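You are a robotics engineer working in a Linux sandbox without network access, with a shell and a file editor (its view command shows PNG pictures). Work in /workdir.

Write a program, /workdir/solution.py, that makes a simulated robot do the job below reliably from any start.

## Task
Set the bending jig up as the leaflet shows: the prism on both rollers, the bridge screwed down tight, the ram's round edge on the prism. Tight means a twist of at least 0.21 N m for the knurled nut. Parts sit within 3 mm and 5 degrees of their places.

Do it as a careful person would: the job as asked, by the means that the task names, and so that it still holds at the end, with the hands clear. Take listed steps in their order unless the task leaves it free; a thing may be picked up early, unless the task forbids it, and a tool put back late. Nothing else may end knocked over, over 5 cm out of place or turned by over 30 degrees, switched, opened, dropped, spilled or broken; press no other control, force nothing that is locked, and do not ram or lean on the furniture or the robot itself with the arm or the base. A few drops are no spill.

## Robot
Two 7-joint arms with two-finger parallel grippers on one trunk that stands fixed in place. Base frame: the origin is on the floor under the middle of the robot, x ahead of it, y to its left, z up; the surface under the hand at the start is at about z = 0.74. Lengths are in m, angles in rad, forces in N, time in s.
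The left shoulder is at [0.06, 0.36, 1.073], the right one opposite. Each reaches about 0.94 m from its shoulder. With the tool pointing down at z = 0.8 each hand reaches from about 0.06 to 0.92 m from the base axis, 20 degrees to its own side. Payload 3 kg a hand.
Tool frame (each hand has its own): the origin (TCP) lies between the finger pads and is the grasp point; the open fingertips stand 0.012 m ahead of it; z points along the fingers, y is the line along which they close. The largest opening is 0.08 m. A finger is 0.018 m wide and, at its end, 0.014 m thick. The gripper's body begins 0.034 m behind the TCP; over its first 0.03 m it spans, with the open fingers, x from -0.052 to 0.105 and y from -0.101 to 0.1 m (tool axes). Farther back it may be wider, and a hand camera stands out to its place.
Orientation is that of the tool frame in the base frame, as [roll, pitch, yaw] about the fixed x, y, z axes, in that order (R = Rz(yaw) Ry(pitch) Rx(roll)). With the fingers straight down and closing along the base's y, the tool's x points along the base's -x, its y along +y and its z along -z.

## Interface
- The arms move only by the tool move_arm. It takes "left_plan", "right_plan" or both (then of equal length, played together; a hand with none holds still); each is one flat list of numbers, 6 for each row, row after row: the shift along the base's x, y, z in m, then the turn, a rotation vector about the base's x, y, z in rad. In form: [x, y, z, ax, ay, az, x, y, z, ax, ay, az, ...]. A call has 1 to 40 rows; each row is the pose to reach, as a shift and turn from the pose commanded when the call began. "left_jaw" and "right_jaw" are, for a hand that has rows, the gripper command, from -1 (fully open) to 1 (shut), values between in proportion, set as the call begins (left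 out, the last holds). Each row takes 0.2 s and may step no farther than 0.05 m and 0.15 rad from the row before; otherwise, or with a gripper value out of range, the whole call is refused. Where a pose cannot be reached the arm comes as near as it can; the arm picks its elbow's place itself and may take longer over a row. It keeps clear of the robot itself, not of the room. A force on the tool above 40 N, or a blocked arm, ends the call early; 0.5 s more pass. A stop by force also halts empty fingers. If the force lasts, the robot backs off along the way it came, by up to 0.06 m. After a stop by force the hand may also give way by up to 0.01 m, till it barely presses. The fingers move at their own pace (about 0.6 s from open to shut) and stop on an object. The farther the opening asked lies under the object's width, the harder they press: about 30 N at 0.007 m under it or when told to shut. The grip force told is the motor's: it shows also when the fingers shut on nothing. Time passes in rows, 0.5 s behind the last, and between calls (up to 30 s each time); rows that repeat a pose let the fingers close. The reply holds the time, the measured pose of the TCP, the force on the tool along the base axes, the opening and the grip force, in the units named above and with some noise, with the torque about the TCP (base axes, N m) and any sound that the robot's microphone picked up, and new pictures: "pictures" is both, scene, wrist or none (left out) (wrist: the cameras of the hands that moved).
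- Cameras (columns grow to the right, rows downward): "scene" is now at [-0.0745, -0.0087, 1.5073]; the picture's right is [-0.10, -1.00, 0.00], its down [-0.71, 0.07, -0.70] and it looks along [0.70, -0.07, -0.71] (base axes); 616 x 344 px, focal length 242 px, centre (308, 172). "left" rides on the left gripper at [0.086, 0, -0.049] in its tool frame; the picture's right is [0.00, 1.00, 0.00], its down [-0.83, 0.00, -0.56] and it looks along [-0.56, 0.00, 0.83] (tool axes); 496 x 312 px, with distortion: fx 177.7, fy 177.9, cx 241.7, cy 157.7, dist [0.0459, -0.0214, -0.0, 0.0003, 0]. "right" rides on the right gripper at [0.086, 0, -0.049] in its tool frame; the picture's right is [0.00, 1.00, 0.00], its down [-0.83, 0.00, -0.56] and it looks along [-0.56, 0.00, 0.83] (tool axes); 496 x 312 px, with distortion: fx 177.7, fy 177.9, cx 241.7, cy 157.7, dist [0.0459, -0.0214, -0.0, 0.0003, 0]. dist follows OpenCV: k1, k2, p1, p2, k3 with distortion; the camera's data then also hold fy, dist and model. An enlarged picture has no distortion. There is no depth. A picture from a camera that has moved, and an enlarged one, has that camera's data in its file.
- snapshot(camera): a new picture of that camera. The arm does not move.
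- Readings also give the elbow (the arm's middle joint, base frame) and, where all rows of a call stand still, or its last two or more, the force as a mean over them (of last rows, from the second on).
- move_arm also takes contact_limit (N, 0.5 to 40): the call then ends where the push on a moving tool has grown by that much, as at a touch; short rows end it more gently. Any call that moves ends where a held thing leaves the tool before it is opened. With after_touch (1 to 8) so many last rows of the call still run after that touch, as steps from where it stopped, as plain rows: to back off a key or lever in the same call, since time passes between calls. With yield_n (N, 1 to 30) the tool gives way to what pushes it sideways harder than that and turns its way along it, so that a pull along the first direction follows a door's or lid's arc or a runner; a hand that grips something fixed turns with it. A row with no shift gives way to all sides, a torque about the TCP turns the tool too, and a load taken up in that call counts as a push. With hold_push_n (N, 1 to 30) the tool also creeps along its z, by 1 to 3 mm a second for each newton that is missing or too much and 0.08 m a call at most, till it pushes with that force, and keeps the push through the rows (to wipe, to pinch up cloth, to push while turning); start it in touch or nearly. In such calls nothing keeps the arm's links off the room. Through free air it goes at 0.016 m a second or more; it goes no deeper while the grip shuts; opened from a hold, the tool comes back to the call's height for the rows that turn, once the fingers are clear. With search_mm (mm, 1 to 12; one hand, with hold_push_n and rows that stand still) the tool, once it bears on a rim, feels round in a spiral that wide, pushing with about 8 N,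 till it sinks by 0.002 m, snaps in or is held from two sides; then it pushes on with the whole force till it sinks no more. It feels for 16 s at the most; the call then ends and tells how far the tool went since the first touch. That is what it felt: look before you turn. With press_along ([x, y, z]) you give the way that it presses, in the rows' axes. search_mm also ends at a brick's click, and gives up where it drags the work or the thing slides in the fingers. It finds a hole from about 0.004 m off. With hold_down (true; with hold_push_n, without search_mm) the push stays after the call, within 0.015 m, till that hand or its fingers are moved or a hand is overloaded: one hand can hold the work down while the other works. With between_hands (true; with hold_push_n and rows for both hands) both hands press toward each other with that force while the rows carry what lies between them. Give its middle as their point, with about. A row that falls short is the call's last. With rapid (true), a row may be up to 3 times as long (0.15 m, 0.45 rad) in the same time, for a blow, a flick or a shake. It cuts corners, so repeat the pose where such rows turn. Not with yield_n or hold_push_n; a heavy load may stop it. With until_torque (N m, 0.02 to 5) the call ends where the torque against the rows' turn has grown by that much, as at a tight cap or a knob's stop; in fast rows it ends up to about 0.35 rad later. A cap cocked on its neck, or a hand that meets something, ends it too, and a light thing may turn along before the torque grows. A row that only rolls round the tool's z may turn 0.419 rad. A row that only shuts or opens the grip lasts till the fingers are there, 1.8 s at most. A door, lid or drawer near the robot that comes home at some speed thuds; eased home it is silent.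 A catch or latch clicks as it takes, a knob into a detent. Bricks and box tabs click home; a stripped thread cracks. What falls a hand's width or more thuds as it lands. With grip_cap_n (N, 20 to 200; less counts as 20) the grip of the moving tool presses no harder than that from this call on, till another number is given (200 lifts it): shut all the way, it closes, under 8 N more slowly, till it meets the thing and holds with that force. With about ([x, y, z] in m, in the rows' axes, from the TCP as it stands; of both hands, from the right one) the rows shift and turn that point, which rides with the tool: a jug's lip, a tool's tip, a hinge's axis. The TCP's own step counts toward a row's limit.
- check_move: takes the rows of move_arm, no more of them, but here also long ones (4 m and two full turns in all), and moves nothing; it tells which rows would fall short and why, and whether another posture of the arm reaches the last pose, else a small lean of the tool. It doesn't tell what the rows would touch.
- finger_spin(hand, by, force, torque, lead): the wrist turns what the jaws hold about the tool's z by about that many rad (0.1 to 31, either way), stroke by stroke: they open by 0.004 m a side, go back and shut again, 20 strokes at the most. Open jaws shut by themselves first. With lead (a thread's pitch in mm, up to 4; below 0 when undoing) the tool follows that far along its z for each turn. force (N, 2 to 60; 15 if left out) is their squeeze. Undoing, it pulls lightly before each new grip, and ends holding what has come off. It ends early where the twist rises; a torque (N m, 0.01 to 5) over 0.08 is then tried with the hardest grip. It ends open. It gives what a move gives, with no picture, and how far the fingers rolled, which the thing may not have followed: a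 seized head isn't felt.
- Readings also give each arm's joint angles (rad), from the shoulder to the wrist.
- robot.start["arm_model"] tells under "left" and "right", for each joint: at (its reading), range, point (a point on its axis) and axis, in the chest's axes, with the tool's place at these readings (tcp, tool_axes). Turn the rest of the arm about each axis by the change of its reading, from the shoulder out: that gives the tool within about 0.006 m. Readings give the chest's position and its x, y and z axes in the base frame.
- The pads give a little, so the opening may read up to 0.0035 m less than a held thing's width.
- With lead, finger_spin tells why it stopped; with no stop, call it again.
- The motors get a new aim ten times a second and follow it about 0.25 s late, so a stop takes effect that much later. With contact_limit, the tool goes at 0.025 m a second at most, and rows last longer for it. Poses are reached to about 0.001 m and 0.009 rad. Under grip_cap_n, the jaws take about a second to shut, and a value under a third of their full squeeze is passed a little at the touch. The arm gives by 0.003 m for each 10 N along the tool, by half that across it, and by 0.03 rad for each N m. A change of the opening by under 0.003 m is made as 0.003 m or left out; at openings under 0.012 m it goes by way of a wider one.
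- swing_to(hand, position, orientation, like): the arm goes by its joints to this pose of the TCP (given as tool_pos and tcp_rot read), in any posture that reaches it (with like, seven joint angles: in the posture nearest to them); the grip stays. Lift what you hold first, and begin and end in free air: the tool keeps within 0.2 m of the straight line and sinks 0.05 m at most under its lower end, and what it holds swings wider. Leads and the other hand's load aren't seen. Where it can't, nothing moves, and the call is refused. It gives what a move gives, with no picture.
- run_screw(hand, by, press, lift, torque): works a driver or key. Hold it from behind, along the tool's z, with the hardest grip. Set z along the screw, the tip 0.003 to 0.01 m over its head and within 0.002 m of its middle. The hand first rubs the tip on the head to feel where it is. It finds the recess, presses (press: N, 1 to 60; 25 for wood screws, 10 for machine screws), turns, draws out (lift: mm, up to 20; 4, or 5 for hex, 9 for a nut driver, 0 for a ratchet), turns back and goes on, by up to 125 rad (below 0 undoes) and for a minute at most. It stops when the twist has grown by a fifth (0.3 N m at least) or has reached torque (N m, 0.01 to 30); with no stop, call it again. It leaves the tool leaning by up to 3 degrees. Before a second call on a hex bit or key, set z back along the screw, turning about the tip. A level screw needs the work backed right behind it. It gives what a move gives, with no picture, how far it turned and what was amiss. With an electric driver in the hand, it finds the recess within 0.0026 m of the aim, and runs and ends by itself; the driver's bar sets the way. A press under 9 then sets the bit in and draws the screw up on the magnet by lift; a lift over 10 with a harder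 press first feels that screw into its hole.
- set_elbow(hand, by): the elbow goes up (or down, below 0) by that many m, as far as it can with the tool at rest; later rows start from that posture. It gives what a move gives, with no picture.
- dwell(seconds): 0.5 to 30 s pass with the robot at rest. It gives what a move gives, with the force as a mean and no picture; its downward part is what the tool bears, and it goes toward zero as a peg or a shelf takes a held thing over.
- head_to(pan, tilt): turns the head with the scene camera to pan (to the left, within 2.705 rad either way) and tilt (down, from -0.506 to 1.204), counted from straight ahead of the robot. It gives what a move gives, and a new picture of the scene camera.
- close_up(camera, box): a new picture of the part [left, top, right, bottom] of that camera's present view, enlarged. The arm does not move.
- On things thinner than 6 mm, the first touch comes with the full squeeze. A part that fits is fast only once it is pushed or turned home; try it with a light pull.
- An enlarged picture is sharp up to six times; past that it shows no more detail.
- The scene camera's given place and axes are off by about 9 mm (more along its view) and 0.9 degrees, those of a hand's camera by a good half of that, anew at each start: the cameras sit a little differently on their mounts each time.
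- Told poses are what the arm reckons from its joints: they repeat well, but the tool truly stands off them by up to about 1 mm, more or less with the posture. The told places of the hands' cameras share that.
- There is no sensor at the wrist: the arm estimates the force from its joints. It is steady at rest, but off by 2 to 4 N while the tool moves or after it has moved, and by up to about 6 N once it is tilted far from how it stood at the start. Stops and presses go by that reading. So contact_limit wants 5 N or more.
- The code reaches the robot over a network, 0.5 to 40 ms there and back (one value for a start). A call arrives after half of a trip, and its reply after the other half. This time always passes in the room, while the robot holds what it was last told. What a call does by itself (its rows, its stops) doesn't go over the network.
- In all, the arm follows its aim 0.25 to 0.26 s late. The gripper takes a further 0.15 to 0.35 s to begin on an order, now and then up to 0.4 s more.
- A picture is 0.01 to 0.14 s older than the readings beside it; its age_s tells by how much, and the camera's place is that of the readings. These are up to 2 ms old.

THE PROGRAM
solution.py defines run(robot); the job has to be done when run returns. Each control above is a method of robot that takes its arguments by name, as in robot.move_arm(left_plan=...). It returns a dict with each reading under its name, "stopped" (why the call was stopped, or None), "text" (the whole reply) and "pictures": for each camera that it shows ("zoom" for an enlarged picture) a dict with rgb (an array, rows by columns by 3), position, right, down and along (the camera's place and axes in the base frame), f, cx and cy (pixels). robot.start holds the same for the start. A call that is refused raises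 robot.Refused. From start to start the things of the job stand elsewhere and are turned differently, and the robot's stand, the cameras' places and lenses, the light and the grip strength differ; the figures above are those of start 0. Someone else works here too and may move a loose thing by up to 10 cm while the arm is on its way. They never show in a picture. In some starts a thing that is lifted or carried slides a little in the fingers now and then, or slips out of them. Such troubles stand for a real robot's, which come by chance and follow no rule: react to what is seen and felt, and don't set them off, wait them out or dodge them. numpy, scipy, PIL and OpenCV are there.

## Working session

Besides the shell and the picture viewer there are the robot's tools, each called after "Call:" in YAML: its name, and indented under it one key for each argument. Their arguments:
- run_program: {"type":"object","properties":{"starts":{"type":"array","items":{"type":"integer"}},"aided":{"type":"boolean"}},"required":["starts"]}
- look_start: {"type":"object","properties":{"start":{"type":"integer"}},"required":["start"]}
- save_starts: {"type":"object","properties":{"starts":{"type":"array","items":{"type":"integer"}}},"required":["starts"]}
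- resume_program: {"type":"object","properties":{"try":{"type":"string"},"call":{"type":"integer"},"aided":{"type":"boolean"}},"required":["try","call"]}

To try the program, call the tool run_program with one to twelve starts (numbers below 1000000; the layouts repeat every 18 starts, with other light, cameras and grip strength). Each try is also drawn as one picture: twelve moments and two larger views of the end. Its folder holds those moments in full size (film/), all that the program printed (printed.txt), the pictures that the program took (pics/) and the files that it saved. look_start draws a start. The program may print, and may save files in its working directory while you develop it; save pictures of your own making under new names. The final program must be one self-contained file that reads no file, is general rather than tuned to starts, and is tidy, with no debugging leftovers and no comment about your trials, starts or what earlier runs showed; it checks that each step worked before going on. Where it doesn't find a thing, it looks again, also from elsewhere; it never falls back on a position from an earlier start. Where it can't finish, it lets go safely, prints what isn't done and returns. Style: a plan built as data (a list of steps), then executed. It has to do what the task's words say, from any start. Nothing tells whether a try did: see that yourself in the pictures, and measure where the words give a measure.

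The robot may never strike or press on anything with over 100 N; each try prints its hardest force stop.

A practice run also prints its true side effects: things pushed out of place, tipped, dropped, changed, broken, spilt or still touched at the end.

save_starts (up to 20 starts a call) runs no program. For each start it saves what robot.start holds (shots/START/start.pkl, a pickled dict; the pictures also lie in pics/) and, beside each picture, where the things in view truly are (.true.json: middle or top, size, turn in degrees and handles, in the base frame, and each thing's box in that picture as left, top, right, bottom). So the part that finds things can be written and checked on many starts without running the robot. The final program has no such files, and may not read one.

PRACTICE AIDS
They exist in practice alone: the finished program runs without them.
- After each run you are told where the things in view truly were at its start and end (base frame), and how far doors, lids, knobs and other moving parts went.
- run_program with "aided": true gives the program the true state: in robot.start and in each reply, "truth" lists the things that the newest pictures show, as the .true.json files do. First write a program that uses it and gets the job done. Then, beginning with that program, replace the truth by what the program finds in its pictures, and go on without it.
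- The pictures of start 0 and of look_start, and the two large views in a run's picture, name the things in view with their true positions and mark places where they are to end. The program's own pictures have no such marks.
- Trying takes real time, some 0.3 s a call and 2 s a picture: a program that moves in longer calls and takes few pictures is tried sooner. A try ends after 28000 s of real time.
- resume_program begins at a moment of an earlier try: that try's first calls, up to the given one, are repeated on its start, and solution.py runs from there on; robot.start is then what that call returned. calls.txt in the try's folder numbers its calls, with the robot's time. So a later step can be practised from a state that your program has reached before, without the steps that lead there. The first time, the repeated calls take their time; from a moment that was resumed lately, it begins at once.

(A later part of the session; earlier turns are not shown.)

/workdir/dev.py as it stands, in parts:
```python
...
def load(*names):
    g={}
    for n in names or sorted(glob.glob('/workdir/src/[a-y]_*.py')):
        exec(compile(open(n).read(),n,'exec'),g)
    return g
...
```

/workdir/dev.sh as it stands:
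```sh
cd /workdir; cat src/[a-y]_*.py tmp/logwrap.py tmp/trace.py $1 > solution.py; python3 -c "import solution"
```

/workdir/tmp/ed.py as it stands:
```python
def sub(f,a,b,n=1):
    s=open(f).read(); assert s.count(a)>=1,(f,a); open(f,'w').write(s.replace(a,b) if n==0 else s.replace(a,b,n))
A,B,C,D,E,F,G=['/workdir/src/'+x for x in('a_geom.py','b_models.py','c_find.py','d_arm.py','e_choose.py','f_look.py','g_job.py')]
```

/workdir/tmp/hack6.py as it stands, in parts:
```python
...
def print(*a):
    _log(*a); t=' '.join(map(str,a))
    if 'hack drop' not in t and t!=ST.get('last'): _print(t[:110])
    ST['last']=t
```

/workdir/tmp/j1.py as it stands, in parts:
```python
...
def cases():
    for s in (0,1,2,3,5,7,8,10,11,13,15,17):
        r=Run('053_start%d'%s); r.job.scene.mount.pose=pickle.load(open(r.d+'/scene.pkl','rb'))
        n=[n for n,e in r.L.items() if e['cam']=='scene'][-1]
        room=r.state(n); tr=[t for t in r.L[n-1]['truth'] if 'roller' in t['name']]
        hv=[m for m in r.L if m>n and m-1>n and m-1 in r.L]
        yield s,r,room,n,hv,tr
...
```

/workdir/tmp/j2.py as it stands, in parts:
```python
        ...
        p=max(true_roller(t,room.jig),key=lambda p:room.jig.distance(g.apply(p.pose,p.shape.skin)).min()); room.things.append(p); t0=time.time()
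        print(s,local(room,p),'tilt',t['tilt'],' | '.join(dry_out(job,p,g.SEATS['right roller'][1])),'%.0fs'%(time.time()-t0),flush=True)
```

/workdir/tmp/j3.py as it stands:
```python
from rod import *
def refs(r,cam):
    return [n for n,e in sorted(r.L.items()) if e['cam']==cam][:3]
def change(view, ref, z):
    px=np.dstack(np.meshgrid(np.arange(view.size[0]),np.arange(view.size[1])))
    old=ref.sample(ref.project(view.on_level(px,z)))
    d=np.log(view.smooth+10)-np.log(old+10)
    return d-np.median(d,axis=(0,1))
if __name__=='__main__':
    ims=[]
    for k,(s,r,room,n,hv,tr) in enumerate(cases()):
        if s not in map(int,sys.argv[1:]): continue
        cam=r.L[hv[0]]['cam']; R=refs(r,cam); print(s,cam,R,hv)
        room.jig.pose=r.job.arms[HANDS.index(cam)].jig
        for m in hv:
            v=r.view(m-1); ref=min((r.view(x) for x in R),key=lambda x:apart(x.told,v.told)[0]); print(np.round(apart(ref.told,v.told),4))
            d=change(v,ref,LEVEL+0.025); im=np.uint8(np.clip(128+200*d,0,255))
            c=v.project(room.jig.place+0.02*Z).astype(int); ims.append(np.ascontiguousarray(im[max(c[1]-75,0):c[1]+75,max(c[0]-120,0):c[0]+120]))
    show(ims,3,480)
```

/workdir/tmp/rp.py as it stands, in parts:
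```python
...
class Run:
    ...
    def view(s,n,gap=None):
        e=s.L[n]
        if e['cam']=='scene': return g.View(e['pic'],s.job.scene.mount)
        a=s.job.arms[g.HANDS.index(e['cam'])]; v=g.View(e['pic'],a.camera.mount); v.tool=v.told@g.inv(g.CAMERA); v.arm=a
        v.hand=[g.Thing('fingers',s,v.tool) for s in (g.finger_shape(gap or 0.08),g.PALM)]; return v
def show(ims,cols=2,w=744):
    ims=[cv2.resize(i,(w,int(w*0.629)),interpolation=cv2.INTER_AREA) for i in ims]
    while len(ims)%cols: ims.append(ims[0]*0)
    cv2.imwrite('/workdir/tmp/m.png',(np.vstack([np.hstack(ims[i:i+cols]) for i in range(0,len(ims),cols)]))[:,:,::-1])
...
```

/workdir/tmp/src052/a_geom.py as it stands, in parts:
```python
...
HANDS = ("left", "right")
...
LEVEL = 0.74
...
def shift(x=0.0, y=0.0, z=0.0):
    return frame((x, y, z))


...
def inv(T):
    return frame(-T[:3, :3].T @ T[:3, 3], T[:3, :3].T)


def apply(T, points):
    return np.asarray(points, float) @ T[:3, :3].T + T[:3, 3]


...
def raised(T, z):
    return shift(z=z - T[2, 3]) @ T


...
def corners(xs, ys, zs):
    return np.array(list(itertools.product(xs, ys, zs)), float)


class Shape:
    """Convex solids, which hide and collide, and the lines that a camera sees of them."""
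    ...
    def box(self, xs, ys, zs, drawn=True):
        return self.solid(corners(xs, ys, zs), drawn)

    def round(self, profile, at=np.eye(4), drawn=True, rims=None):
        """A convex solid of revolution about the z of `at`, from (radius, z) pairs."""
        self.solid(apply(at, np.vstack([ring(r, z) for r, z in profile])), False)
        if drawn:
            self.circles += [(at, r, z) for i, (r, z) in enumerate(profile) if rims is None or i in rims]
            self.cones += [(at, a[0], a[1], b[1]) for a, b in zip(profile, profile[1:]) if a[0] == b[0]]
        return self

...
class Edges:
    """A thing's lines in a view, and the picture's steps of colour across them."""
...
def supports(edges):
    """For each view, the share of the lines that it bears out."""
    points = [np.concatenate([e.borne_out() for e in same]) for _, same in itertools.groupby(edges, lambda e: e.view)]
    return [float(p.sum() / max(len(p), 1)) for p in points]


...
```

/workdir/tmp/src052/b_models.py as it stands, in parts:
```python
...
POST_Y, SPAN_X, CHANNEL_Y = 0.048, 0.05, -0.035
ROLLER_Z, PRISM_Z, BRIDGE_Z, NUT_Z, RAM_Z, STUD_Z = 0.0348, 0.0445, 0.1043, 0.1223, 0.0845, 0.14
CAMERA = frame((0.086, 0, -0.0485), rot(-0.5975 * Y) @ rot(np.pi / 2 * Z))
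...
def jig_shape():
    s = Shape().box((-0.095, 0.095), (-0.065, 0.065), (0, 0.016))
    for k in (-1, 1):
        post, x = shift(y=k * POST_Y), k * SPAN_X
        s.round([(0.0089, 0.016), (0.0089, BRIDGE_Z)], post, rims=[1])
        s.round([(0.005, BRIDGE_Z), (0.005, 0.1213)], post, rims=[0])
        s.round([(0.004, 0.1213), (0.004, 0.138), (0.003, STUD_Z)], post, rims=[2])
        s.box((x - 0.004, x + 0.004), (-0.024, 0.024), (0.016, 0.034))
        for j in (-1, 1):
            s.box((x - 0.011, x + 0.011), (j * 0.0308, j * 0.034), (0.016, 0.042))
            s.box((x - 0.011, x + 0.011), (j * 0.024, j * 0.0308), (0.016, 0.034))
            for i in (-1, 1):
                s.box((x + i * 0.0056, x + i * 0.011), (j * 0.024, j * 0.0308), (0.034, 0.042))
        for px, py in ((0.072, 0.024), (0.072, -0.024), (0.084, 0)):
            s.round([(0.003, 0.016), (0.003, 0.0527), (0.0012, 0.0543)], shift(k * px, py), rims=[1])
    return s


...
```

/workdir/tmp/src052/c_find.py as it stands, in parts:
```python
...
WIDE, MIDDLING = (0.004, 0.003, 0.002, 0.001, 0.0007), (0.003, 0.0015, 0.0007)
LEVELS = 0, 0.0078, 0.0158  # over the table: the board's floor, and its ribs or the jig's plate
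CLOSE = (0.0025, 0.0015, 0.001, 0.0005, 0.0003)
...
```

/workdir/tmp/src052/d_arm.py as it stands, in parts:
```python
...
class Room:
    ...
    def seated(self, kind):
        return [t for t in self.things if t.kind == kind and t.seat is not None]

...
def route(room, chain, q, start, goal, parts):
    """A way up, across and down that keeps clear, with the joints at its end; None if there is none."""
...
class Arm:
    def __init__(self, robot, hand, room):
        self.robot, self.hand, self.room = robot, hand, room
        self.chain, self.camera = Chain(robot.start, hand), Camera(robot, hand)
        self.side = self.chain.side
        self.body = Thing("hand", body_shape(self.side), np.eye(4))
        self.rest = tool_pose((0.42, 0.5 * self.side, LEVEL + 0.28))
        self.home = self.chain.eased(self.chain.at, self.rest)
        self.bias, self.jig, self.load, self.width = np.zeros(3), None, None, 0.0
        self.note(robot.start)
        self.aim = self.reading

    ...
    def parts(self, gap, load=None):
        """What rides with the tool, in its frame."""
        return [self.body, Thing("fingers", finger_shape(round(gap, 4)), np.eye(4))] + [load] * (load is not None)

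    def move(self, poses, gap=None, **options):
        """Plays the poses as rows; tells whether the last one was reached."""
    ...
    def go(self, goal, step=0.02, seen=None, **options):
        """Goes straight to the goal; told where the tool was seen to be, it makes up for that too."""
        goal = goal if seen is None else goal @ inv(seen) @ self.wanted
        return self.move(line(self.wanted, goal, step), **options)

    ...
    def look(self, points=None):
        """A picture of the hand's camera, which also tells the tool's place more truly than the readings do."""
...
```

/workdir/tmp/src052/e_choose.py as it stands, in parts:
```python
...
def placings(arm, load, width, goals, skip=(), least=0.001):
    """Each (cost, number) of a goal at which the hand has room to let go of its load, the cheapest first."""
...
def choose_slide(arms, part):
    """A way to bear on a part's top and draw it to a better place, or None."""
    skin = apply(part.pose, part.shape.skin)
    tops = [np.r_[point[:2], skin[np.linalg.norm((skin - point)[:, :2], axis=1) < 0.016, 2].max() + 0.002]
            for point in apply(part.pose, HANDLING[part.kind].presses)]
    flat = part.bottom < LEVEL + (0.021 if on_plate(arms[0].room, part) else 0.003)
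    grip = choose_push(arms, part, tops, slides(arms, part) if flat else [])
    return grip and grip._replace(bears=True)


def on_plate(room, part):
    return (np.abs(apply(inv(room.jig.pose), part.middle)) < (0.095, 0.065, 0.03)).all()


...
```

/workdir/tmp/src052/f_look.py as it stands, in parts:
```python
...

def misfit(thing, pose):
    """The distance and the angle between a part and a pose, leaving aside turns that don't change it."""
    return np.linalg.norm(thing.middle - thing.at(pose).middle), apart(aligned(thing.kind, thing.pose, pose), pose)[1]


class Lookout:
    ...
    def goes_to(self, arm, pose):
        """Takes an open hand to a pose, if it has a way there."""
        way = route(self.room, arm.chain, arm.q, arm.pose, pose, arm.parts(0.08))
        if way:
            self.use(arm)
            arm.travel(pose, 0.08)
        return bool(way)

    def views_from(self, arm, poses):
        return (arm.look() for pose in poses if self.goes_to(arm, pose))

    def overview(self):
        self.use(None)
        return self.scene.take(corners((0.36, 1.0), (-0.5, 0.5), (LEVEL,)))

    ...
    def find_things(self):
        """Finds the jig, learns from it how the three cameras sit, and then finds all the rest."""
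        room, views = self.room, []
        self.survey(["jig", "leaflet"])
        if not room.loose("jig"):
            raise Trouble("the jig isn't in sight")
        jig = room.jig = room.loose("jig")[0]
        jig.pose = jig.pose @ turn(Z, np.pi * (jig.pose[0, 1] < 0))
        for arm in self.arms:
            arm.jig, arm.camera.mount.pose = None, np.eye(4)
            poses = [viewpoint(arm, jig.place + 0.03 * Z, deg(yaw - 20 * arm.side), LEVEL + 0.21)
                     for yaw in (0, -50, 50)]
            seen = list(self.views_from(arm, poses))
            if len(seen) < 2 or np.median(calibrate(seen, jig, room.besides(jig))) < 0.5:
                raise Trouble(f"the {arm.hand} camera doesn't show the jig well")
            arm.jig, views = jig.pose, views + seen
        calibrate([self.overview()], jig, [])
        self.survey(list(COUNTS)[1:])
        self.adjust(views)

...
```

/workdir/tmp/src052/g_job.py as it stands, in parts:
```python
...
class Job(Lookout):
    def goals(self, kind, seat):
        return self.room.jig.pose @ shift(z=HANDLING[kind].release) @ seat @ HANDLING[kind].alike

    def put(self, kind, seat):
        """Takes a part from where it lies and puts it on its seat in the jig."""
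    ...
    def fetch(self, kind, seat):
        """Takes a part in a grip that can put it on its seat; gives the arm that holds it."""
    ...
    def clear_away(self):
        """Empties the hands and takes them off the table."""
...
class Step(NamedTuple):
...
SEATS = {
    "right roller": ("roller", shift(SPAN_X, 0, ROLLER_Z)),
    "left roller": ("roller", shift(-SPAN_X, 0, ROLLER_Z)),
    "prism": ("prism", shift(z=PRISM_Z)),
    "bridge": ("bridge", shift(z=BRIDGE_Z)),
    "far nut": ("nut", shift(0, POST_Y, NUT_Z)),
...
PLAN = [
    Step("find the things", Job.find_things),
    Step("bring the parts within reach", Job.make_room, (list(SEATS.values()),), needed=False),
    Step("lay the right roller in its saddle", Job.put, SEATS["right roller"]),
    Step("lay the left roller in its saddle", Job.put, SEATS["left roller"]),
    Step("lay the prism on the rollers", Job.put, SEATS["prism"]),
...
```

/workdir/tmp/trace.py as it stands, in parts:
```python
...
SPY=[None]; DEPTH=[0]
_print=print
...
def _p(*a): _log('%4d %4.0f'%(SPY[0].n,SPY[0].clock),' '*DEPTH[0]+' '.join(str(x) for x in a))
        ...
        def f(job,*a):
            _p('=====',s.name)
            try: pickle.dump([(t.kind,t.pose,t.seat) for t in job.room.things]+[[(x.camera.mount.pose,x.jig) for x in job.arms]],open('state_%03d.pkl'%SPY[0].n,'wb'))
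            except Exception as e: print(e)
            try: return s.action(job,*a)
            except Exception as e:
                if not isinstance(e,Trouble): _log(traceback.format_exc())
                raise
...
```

```bash
cd /workdir/tmp && export OMP_NUM_THREADS=1 SATC=0.35; python3 j4.py 0 > o0.txt 2>&1 & python3 j4.py 1 > o1.txt 2>&1; wait; cat o0.txt o1.txt
```

```text
0 [[-82, -47, 23], [-151, -74, 5]] []
   0.37 [0.41 0.42 0.28] [0.9  0.71 0.58] [71, 63, 45] #0 4>1 *
   0.36 [0.43 0.4  0.24] [0.63 0.39 0.26] [61, 61, 51] #0 14>13 
   0.30 [0.36 0.3  0.24] [0.45 0.38 0.43] [50, 60, 49] #0 7>7 
   0.25 [0.75 0.   0.  ] [0.38 0.33 0.44] [15, 52, 57] #0 161>161 
   0.24 [0.27 0.29 0.15] [0.49 0.32 0.33] [48, 64, 57] #0 19>19 
   3s
2 [[31, -5, 23], [-135, -69, 5]] []
   0.43 [0.47 0.35 0.47] [0.4  0.   0.36] [30, 0, 44] #1 7>8 
   0.38 [0.39 0.31 0.44] [0.19 0.   0.28] [36, 0, 50] #1 13>13 
   0.36 [0.08 0.61 0.38] [0.58 0.44 0.15] [28, 48, 53] #0 4>4 *
   0.32 [0.3  0.28 0.38] [0.13 0.   0.22] [23, 0, 36] #1 13>13 
   0.31 [0.37 0.23 0.33] [0.19 0.   0.25] [43, 6, 51] #1 21>21 
   3s
5 [[-87, 9, 23], [-121, 48, 14]] []
   0.33 [0.38 0.26 0.36] [0.08 0.04 0.06] [35, 23, 65] #0 183>184 
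   0.32 [0.42 0.12 0.42] [0.42 0.27 0.14] [29, 22, 56] #0 182>182 
   0.32 [0.35 0.39 0.22] [0.42 0.06 0.45] [19, 32, 11] #0 87>87 
   0.32 [0.41 0.16 0.39] [0.07 0.06 0.32] [42, 16, 67] #0 187>189 
   0.32 [0.44 0.22 0.3 ] [0.17 0.09 0.12] [35, 22, 59] #0 184>184 
   3s
8 [[33, -4, 23], [12, -12, 23]] []
   0.33 [0.28 0.37 0.34] [0.43 0.59 0.34] [27, 44, 47] #0 2>2 *
   0.32 [0.28 0.33 0.36] [0.38 0.49 0.54] [32, 47, 41] #0 10>10 
   0.26 [0.03 0.36 0.38] [0.   0.7  0.35] [0, 48, 44] #1 3>2 *
   0.26 [0.18 0.35 0.25] [0.11 0.37 0.18] [27, 46, 44] #0 22>22 
   0.24 [0.27 0.08 0.38] [0.35 0.5  0.44] [31, 44, 55] #0 10>10 
   3s
11 [[29, 11, 33], [-125, 12, 5]] []
   0.54 [0.38 0.67 0.58] [0.88 0.71 0.58] [33, 48, 60] #0 1>1 *
   0.45 [0.21 0.59 0.54] [0.24 0.41 0.27] [32, 51, 55] #0 13>13 
   0.42 [0.21 0.59 0.47] [0.52 0.38 0.33] [29, 47, 64] #0 15>16 
   0.42 [0.5  0.28 0.47] [0.3  0.3  0.62] [69, 54, 42] #1 9>9 
   0.38 [0.47 0.27 0.39] [0.25 0.19 0.26] [69, 63, 43] #1 14>14 
   3s
15 [[30, 5, 23], [-23, 2, 23]] []
   0.41 [0.5  0.44 0.29] [0.61 0.43 0.17] [64, 51, 29] #1 4>3 *
   0.36 [0.4  0.43 0.25] [0.27 0.22 0.6 ] [64, 50, 25] #1 7>7 
   0.36 [0.46 0.29 0.34] [0.32 0.22 0.09] [63, 51, 33] #1 14>14 
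   0.36 [0.21 0.44 0.43] [0.37 0.28 0.61] [26, 47, 48] #0 3>3 *
   0.31 [0.14 0.47 0.33] [0.21 0.2  0.36] [28, 39, 47] #0 8>8 
   3s
1 [[-17, -3, 23], [15, 1, 23]] []
   0.42 [0.47 0.54 0.26] [0.85 0.55 0.45] [66, 53, 29] #0 3>2 *
   0.36 [0.44 0.4  0.24] [0.41 0.23 0.14] [66, 53, 35] #0 12>12 
   0.33 [0.36 0.45 0.18] [0.57 0.27 0.03] [68, 55, 35] #0 9>9 
   0.27 [0.05 0.47 0.3 ] [0.76 0.36 0.59] [22, 51, 58] #1 3>2 *
   0.26 [0.29 0.39 0.1 ] [0.48 0.26 0.11] [67, 54, 37] #0 19>19 
   3s
3 [[-1, -35, 23], [-108, -81, 5]] []
   0.51 [0.55 0.51 0.46] [0.62 0.54 0.62] [42, 27, 31] #0 4>3 *
   0.45 [0.46 0.63 0.25] [0.4  0.41 0.42] [52, 52, 38] #0 19>21 
   0.43 [0.46 0.55 0.28] [0.26 0.68 0.62] [38, 24, 30] #0 8>8 
   0.42 [0.55 0.5  0.2 ] [0.49 0.37 0.38] [63, 63, 32] #0 30>29 
   0.40 [0.36 0.47 0.37] [0.28 0.42 0.35] [47, 32, 37] #0 13>13 
   3s
7 [[-91, 6, 23], [30, 0, 23]] []
   0.36 [0.44 0.58 0.06] [0.76 0.89 0.47] [55, 62, 33] #0 5>3 *
   0.33 [0.38 0.55 0.06] [0.53 0.69 0.4 ] [57, 62, 42] #0 6>6 
   0.33 [0.07 0.49 0.42] [0.69 0.62 0.74] [35, 48, 58] #1 3>1 *
   0.30 [0.35 0.49 0.06] [0.24 0.36 0.35] [54, 61, 30] #0 16>16 
   0.28 [0.05 0.46 0.34] [0.22 0.35 0.42] [18, 51, 50] #1 10>10 
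   3s
10 [[32, -2, 23], [-180, -16, 5]] []
   0.46 [0.58 0.45 0.34] [0.   0.18 0.  ] [0, 38, 0] #0 158>158 
   0.44 [0.36 0.55 0.4 ] [0.  0.1 0. ] [6, 50, 0] #0 149>149 
   0.40 [0.46 0.39 0.35] [0.07 0.04 0.  ] [31, 53, 0] #0 142>143 
   0.39 [0.24 0.47 0.46] [0.33 0.43 0.63] [29, 46, 46] #0 3>2 *
   0.32 [0.15 0.27 0.55] [0.33 0.31 0.43] [38, 54, 67] #0 13>13 
   3s
13 [[3, 11, 23], [33, 2, 23]] []
   0.51 [0.49 0.56 0.48] [0.58 0.45 0.52] [38, 48, 60] #0 4>3 *
   0.47 [0.47 0.51 0.43] [0.38 0.48 0.33] [42, 46, 55] #0 14>14 
   0.43 [0.41 0.52 0.37] [0.53 0.38 0.38] [32, 48, 60] #0 8>8 
   0.39 [0.41 0.54 0.23] [0.48 0.37 0.33] [61, 58, 55] #0 21>20 
   0.39 [0.4  0.4  0.36] [0.25 0.33 0.28] [51, 46, 53] #0 24>24 
   3s
17 [[51, -1, 40], [-22, -9, 23]] []
   0.44 [0.56 0.53 0.23] [0.46 0.51 0.33] [63, 50, 27] #1 7>5 
   0.39 [0.52 0.51 0.15] [0.45 0.5  0.29] [65, 50, 31] #1 4>4 *
   0.36 [0.47 0.41 0.2 ] [0.45 0.31 0.22] [64, 50, 32] #1 17>17 
   0.36 [0.42 0.45 0.19] [0.44 0.53 0.28] [41, 36, 52] #0 9>8 
   0.33 [0.3  0.53 0.16] [0.24 0.5  0.31] [69, 56, 27] #1 11>11 
   3s
```

```bash
cd /workdir/tmp && cat > j5.py <<'EOF'
from j4 import *
ims=[]
for k,(s,r,room,n,hv,tr) in enumerate(cases()):
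    if s not in (1,8,13): continue
    cam=r.L[hv[0]]['cam']; room.jig.pose=r.job.arms[HANDS.index(cam)].jig
    print(s,tr); print([t for t in r.L[n-1]['truth'] if 'jig' in t['name'] or 'plate' in t['name'] or 'base' in t['name']])
    for m in hv[1:]:
        v=r.view(m); print(supports([Edges(v,room.jig,0.001,room.things+v.hand)])); ims.append(ov(v,[room.jig],room.things))
show(ims,2,800)
EOF
OMP_NUM_THREADS=1 python3 j5.py
```

```text
1 [{'name': 'support roller', 'centre': [0.704, 0.056, 0.763], 'size': [0.01, 0.01, 0.06], 'yaw': 76.0, 'tilt': 90, 'foot_top_z': [0.757, 0.769]}, {'name': 'support roller', 'centre': [0.708, 0.024, 0.763], 'size': [0.01, 0.01, 0.06], 'yaw': -105.0, 'tilt': 90, 'foot_top_z': [0.756, 0.77]}]
[]
[0.7760663507109005]
[0.7314285714285714]
8 [{'name': 'support roller', 'centre': [0.705, 0.006, 0.763], 'size': [0.01, 0.01, 0.06], 'yaw': 90.0, 'tilt': 90, 'foot_top_z': [0.756, 0.77]}, {'name': 'support roller', 'centre': [0.697, 0.027, 0.763], 'size': [0.01, 0.01, 0.06], 'yaw': 67.0, 'tilt': 90, 'foot_top_z': [0.756, 0.77]}]
[]
[0.7892857142857143]
[0.7376294591484465]
13 [{'name': 'support roller', 'centre': [0.62, -0.112, 0.763], 'size': [0.01, 0.01, 0.06], 'yaw': -47.0, 'tilt': 90, 'foot_top_z': [0.757, 0.769]}, {'name': 'support roller', 'centre': [0.611, -0.142, 0.763], 'size': [0.01, 0.01, 0.06], 'yaw': 95.0, 'tilt': 90, 'foot_top_z': [0.756, 0.77]}]
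[]
[0.8260869565217391]
[0.7502863688430699]
```

View /workdir/tmp/m.png

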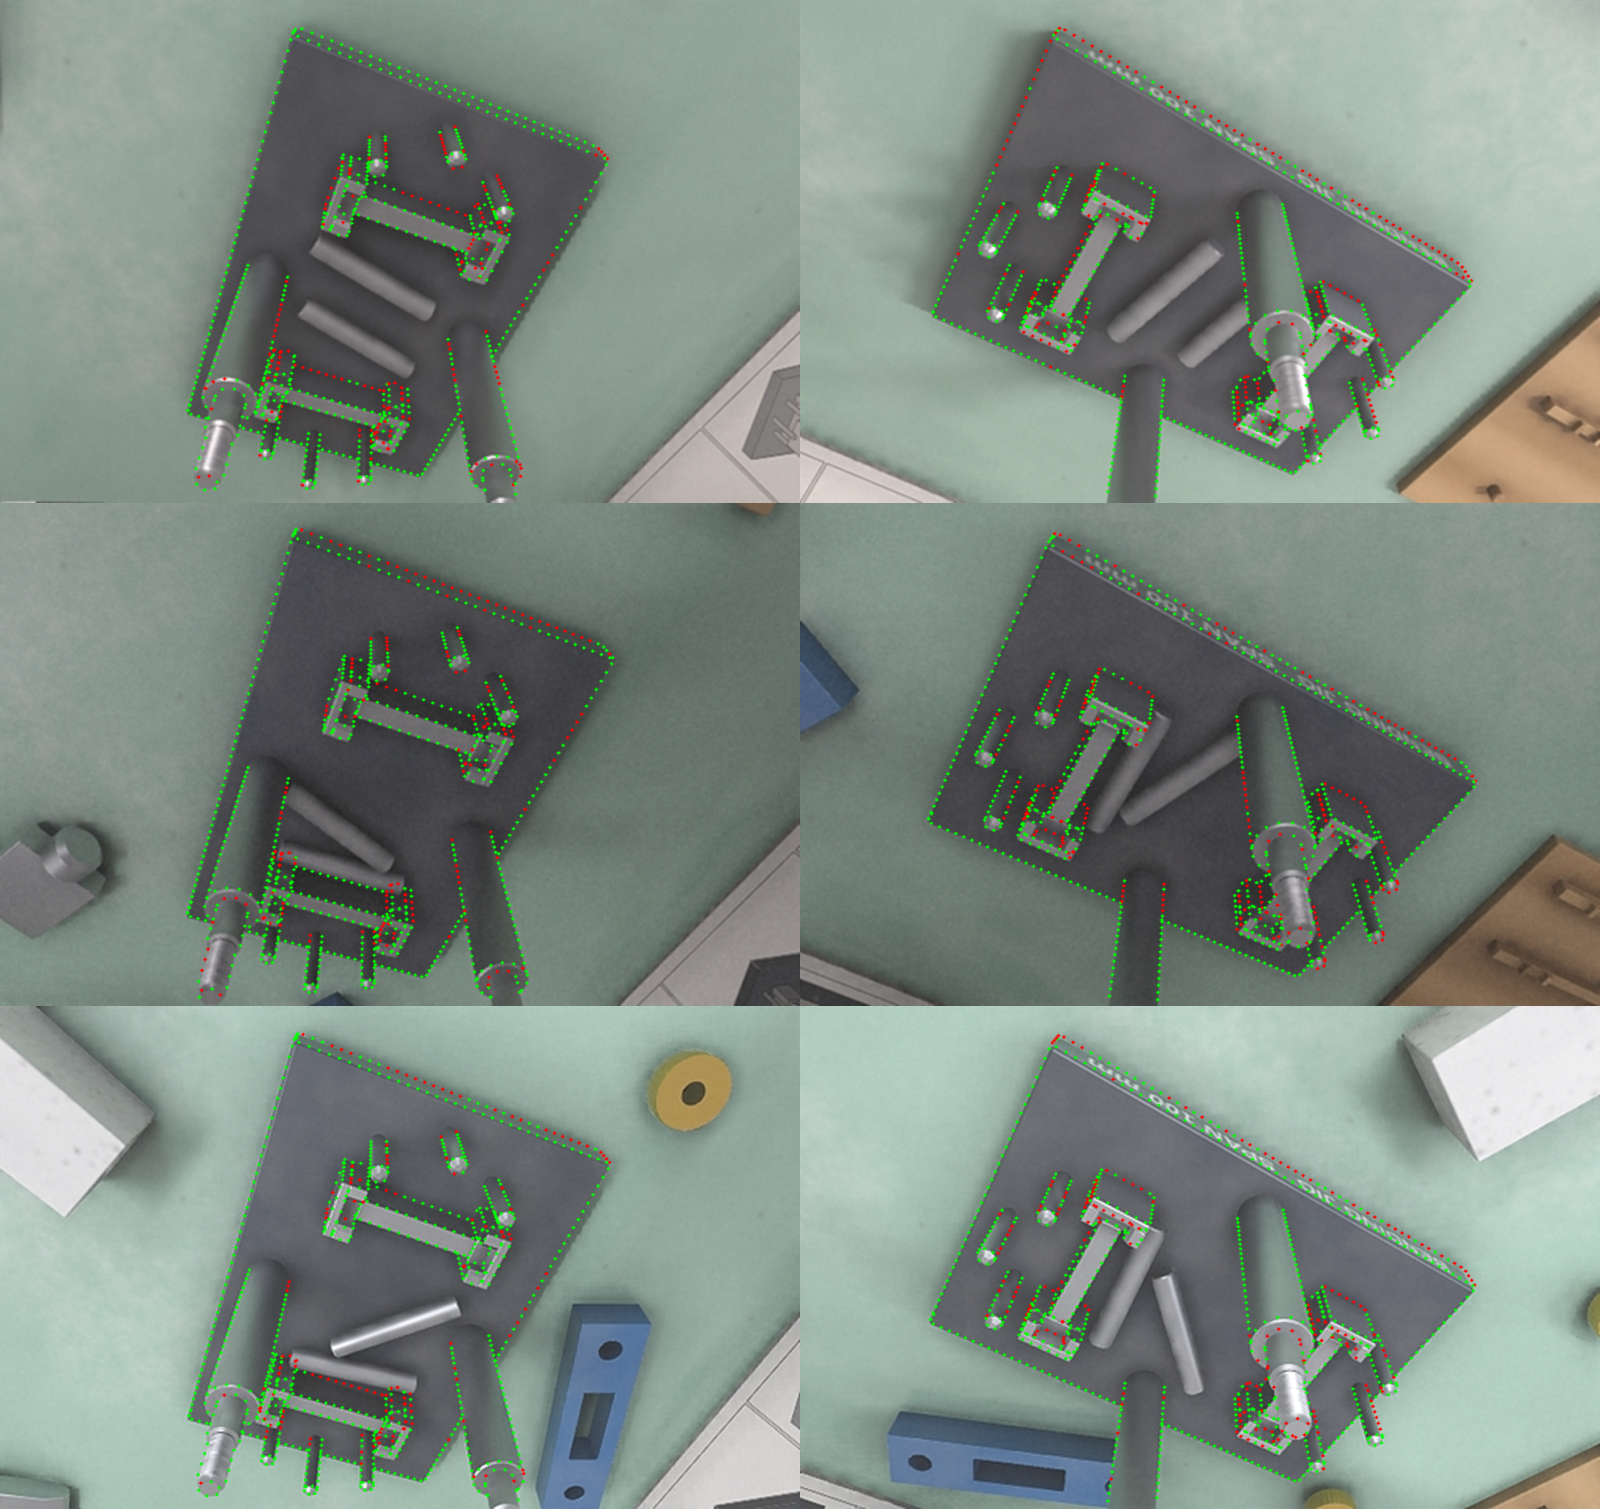

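```bash
cd /workdir/tmp && cat > e60.py <<'EOF'
from ed import *
sub(B,'''    s = Shape().box((-0.095, 0.095), (-0.065, 0.065), (0, 0.016))
''','''    s = Shape().box((-0.095, 0.095), (-0.065, 0.065), (0, 0.016))
    s.box((-0.093, 0.093), (-0.063, 0.063), (0.016, PLATE_Z), drawn=False)
''')
sub(B,'(0.0089, 0.016)','(0.0089, PLATE_Z)')
sub(B,'(-0.024, 0.024), (0.016, 0.034))','(-0.024, 0.024), (PLATE_Z, 0.034))')
sub(B,'(0.016, 0.042))','(PLATE_Z, 0.042))')
sub(B,'j * 0.0308), (0.016, 0.034))','j * 0.0308), (PLATE_Z, 0.034))')
sub(B,'(0.003, 0.016), (0.003, 0.0527)','(0.003, PLATE_Z), (0.003, 0.0527)')
sub(B,'ROLLER_Z, PRISM_Z, BRIDGE_Z, NUT_Z, RAM_Z, STUD_Z = 0.0348,','PLATE_Z, ROLLER_Z, PRISM_Z, BRIDGE_Z, NUT_Z, RAM_Z, STUD_Z = 0.018, 0.0348,')
sub(C,"LEVELS = 0, 0.0078, 0.0158  # over the table: the board's floor, and its ribs or the jig's plate","LEVELS = 0, 0.0078, 0.0158, PLATE_Z  # over the table: the board's floor, its ribs, and the jig's plate")
sub(E,'(0.021 if on_plate(arms[0].room, part) else 0.003)','0.003 + PLATE_Z * on_plate(arms[0].room, part)')
sub(E,'(0.095, 0.065, 0.03)','(0.095, 0.065, 0.032)')
sub(D,'''        self.bias, self.jig, self.load, self.width = np.zeros(3), None, None, 0.0
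''','''        self.bias, self.jig, self.load, self.width = np.zeros(3), None, None, 0.0
        self.blanks = []  # close views of the empty jig
''')
sub(F,'''            seen = list(self.views_from(arm, poses))
''','''            pairs = [(view, arm.look(yard(jig))) for view in self.views_from(arm, poses)]
            seen, arm.blanks = [view for view, _ in pairs], [closer for _, closer in pairs]
''')
sub(F,'''def misfit(thing, pose):''','''def yard(jig):
    """The corners of the ground in and round the jig."""
    return apply(jig.pose, corners((-0.115, 0.115), (-0.085, 0.085), (PLATE_Z,)))


def misfit(thing, pose):''')
EOF
python3 e60.py && cat > hack9.py <<'EOF'

import os
RNG=np.random.default_rng(int.from_bytes(os.urandom(4),'little'))
def _views(job):
    jig=job.room.jig; job.overview()
    arm=min(job.arms,key=lambda arm: np.linalg.norm(arm.chain.shoulder-jig.place))
    for b in arm.blanks:
        if job.goes_to(arm,b.tool):
            SPY[0].tag='jigview'; arm.look(yard(jig))
    _p('TRUTH',[(np.round(apply(inv(jig.pose),t['centre'])*1000).tolist(),t['yaw'],t['tilt'],t['foot_top_z']) for t in SPY[0].truth or [] if 'roller' in t['name']])
def _drop(job):
    seat=SEATS['left roller' if job.room.seated('roller') or RNG.random()<0.5 else 'right roller'][1]; arm=job.fetch('roller',seat); goals=job.goals('roller',seat)
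    k=next(placings(arm,arm.load,arm.width,goals))[1]; end=shift(z=0.025)@goals[k]@inv(arm.load.pose)
    way=route(job.room,arm.chain,arm.q,arm.pose,end,arm.parts(arm.gap,arm.load))[0]
    loc=np.array([apply(inv(job.room.jig.pose),T[:3,3]) for T in way])
    ks=np.flatnonzero((abs(loc[:,0])<0.115)&(abs(loc[:,1])<0.08)); k=int(RNG.choice(ks))
    if arm.move(way[:max(k-1,1)]): arm.move(way[max(k-1,1):k+2] or way[-1:],arm.width+0.02)
    _print('drop at',np.round(loc[k]*1000)); arm.load=None
    arm.go(raised(arm.pose,LEVEL+0.22))
    _views(job)
def _seat(job):
    job.put(*SEATS['right roller']); _views(job)
def _safe(f):
    def once(job):
        try: f(job)
        except Trouble as e: print('x',e); job.clear_away(); _views(job)
    return once
PLAN[1:]=[Step('first',_safe(_seat if RNG.random()<0.5 else _drop)),Step('drop',_safe(_drop))]
EOF
cd .. && sh dev.sh tmp/hack9.py && cat tmp/trace.py | head -120
```

```text
def _pv(T): return np.round(np.r_[T[:3,3]*1000,np.degrees(rotvec(T))],1).tolist()
def _ds(T):
    y,l=yaw_and_lean(T); return '%s yaw %.0f lean %.0f'%(np.round(T[:3,3]*1000,1).tolist(),np.degrees(y),np.degrees(np.linalg.norm(l)))
SPY=[None]; DEPTH=[0]
_print=print
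def print(*a): _log(*a); _print(' '.join(map(str,a))[:110])
def _p(*a): _log('%4d %4.0f'%(SPY[0].n,SPY[0].clock),' '*DEPTH[0]+' '.join(str(x) for x in a))
def _err(t):
    tr=[x for x in (SPY[0].truth or []) if KINDS.get(x['name'])==t.kind]
    if not tr and t.kind in('jig','leaflet'): tr=[x for x in (SPY[0].start.get('truth') or []) if KINDS.get(x['name'])==t.kind]
    if not tr: return ''
    u=min(tr,key=lambda x:np.linalg.norm(np.array(x['centre'])-t.middle))
    return 'err %s tilt %s'%(np.round((t.middle-u['centre'])*1000,1).tolist(),u['tilt'])
def _th(t): return '%s %s yaw %.0f tilt %.0f %s'%(t.kind,np.round(t.middle*1000,1).tolist(),np.degrees(heading(t.pose[:,0])),np.degrees(angle_between(t.pose[:3,2],Z)),_err(t))
def _wrap(cls,name,after=None,before=None):
    f=getattr(cls,name) if cls else globals()[name]
    def w(*a,**k):
        old=SPY[0].tag; SPY[0].tag=name
        if before: _p(name,'>',before(*a,**k))
        DEPTH[0]+=1; t0=time.process_time()
        try: r=f(*a,**k)
        finally: DEPTH[0]-=1; SPY[0].tag=old
        if after:
            s=after(r,*a,**k)
            if s is not None: _p(name,s,'(cpu %.0f)'%(time.process_time()-t0) if time.process_time()-t0>8 else '')
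        return r
    if cls: setattr(cls,name,w)
    else: globals()[name]=w
LAST=[None]
def _ref(r,*a,**k): LAST[0]=np.round(r,2).tolist()
_wrap(None,'refine',_ref)
_wrap(None,'calibrate',lambda r,v,j,*a:'%s mount %s jig %s'%(np.round(r,2),_pv(v[0].mount.pose),_th(j)))
_wrap(None,'choose_grip',lambda r,*a,**k:r and '%s %s > %s op %.0f %s'%(r.arm.hand,_ds(r.grasp),_ds(r.goal@r.pose),r.opening*1000,'rough' if a[4:] else '') or 'NONE')
_wrap(None,'choose_stance',lambda r,*a:'%s %s'%(r[0].hand,np.degrees(r[2:]).round()))
_wrap(None,'misfit',lambda r,t,p:'%.1f mm %.1f deg %s sup %s'%(r[0]*1000,np.degrees(r[1]),np.round((t.middle-t.at(p).middle)*1000,1),LAST[0]))
_wrap(Lookout,'survey',lambda r,s,k:'\n      '.join(['']+[_th(t) for t in s.room.things if t.kind in k and t.seat is None]))
_wrap(Lookout,'measure',lambda r,s,p,v,gs:'%s %s %s'%(r,np.round([supports([Edges(w,p,.001,s.room.besides(p)+w.hand)])[0] for w in (p.views if r else [v])],2).tolist(),_th(p))); _wrap(Lookout,'study',lambda *a:'done',lambda *a:''); _wrap(Job,'push',lambda *a:'done',lambda *a:'')
_wrap(None,'choose_push',lambda r,*a,**k:r and '%s %s by %s'%(r.arm.hand,_ds(r.grasp),np.round((r.goal-r.part.pose)[:3,3],3)) or 'NONE')
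_wrap(Lookout,'measure_load',lambda r,s,a,v:'%s %s %s'%(LAST[0],_pv(a.load.pose),_err(a.load.at(v.tool@a.load.pose))))
_wrap(Lookout,'measure_jig',lambda r,s,a,v,*x:'%s d %s %s tool %s'%(LAST[0],_pv(inv(a.jig)@s.room.jig.pose),_err(s.room.jig),_ds(v[0].tool)))
_wrap(Lookout,'inspect',lambda r,*a:'%s %s'%(r[0],'' if r[0] else _th(r[1])))
_wrap(Lookout,'follow_nut',lambda r,s,a,n:'gap %.1f %s h %.1f d %s'%(a.gap*1000,LAST[0],(n.seat[2,3]-NUT_Z)*1000,np.round((n.jig.place-a.jig[:3,3])*1000,1)[:2]))
_wrap(Job,'stroke',lambda r,s,st,q:'turn %.1f met %s grip %s'%(st.yaw-r[0].yaw,r[1] and round(r[1],1),SPY[0].grip))
_wrap(Lookout,'check_jig',lambda r,s:'%s %s'%(LAST[0],_th(s.room.jig)))
_wrap(Job,'hover',lambda r,*a:r); _wrap(Job,'take',lambda r,s,g:'%s gap %.1f'%(r,g.arm.gap*1000))
_wrap(Job,'aim',lambda r,*a:_ds(r)); _wrap(Job,'insert',lambda r,s,a,seat:'%s F %s'%(_ds(a.pose),a.force))
_wrap(Job,'recover',lambda *a:'done',lambda *a:''); _wrap(Job,'set_down',lambda *a:'done',lambda *a:''); _wrap(Arm,"relax",lambda r,a,q,T:"%s wanted %s"%(a.q,q is not None and q.round(2))); _wrap(Job,"nudge",lambda r,*a:r)
_wrap(Arm,'move',lambda r,a,p,*x,**k:None if r and 'hold_push_n' not in k or 'torque grew' in (a.stop or '') else '%s %s rows %d at %s short %.1f mm %.2f F %s T %s q %s'%(r,k,len(p),_ds(a.pose),apart(a.pose,p[-1])[0]*1000,apart(a.pose,p[-1])[1],a.force,a.torque,a.q.round(2)))
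for _i,_s in enumerate(PLAN):
    def _mk(s):
        def f(job,*a):
            _p('=====',s.name)
            try: pickle.dump([(t.kind,t.pose,t.seat) for t in job.room.things]+[[(x.camera.mount.pose,x.jig) for x in job.arms]],open('state_%03d.pkl'%SPY[0].n,'wb'))
            except Exception as e: print(e)
            try: return s.action(job,*a)
            except Exception as e:
                if not isinstance(e,Trouble): _log(traceback.format_exc())
                raise
        return f
    PLAN[_i]=_s._replace(action=_mk(_s))
_run=run
def run(robot):
    SPY[0]=Spy(robot)
    try: _run(SPY[0])
    except Exception: print(traceback.format_exc())
```

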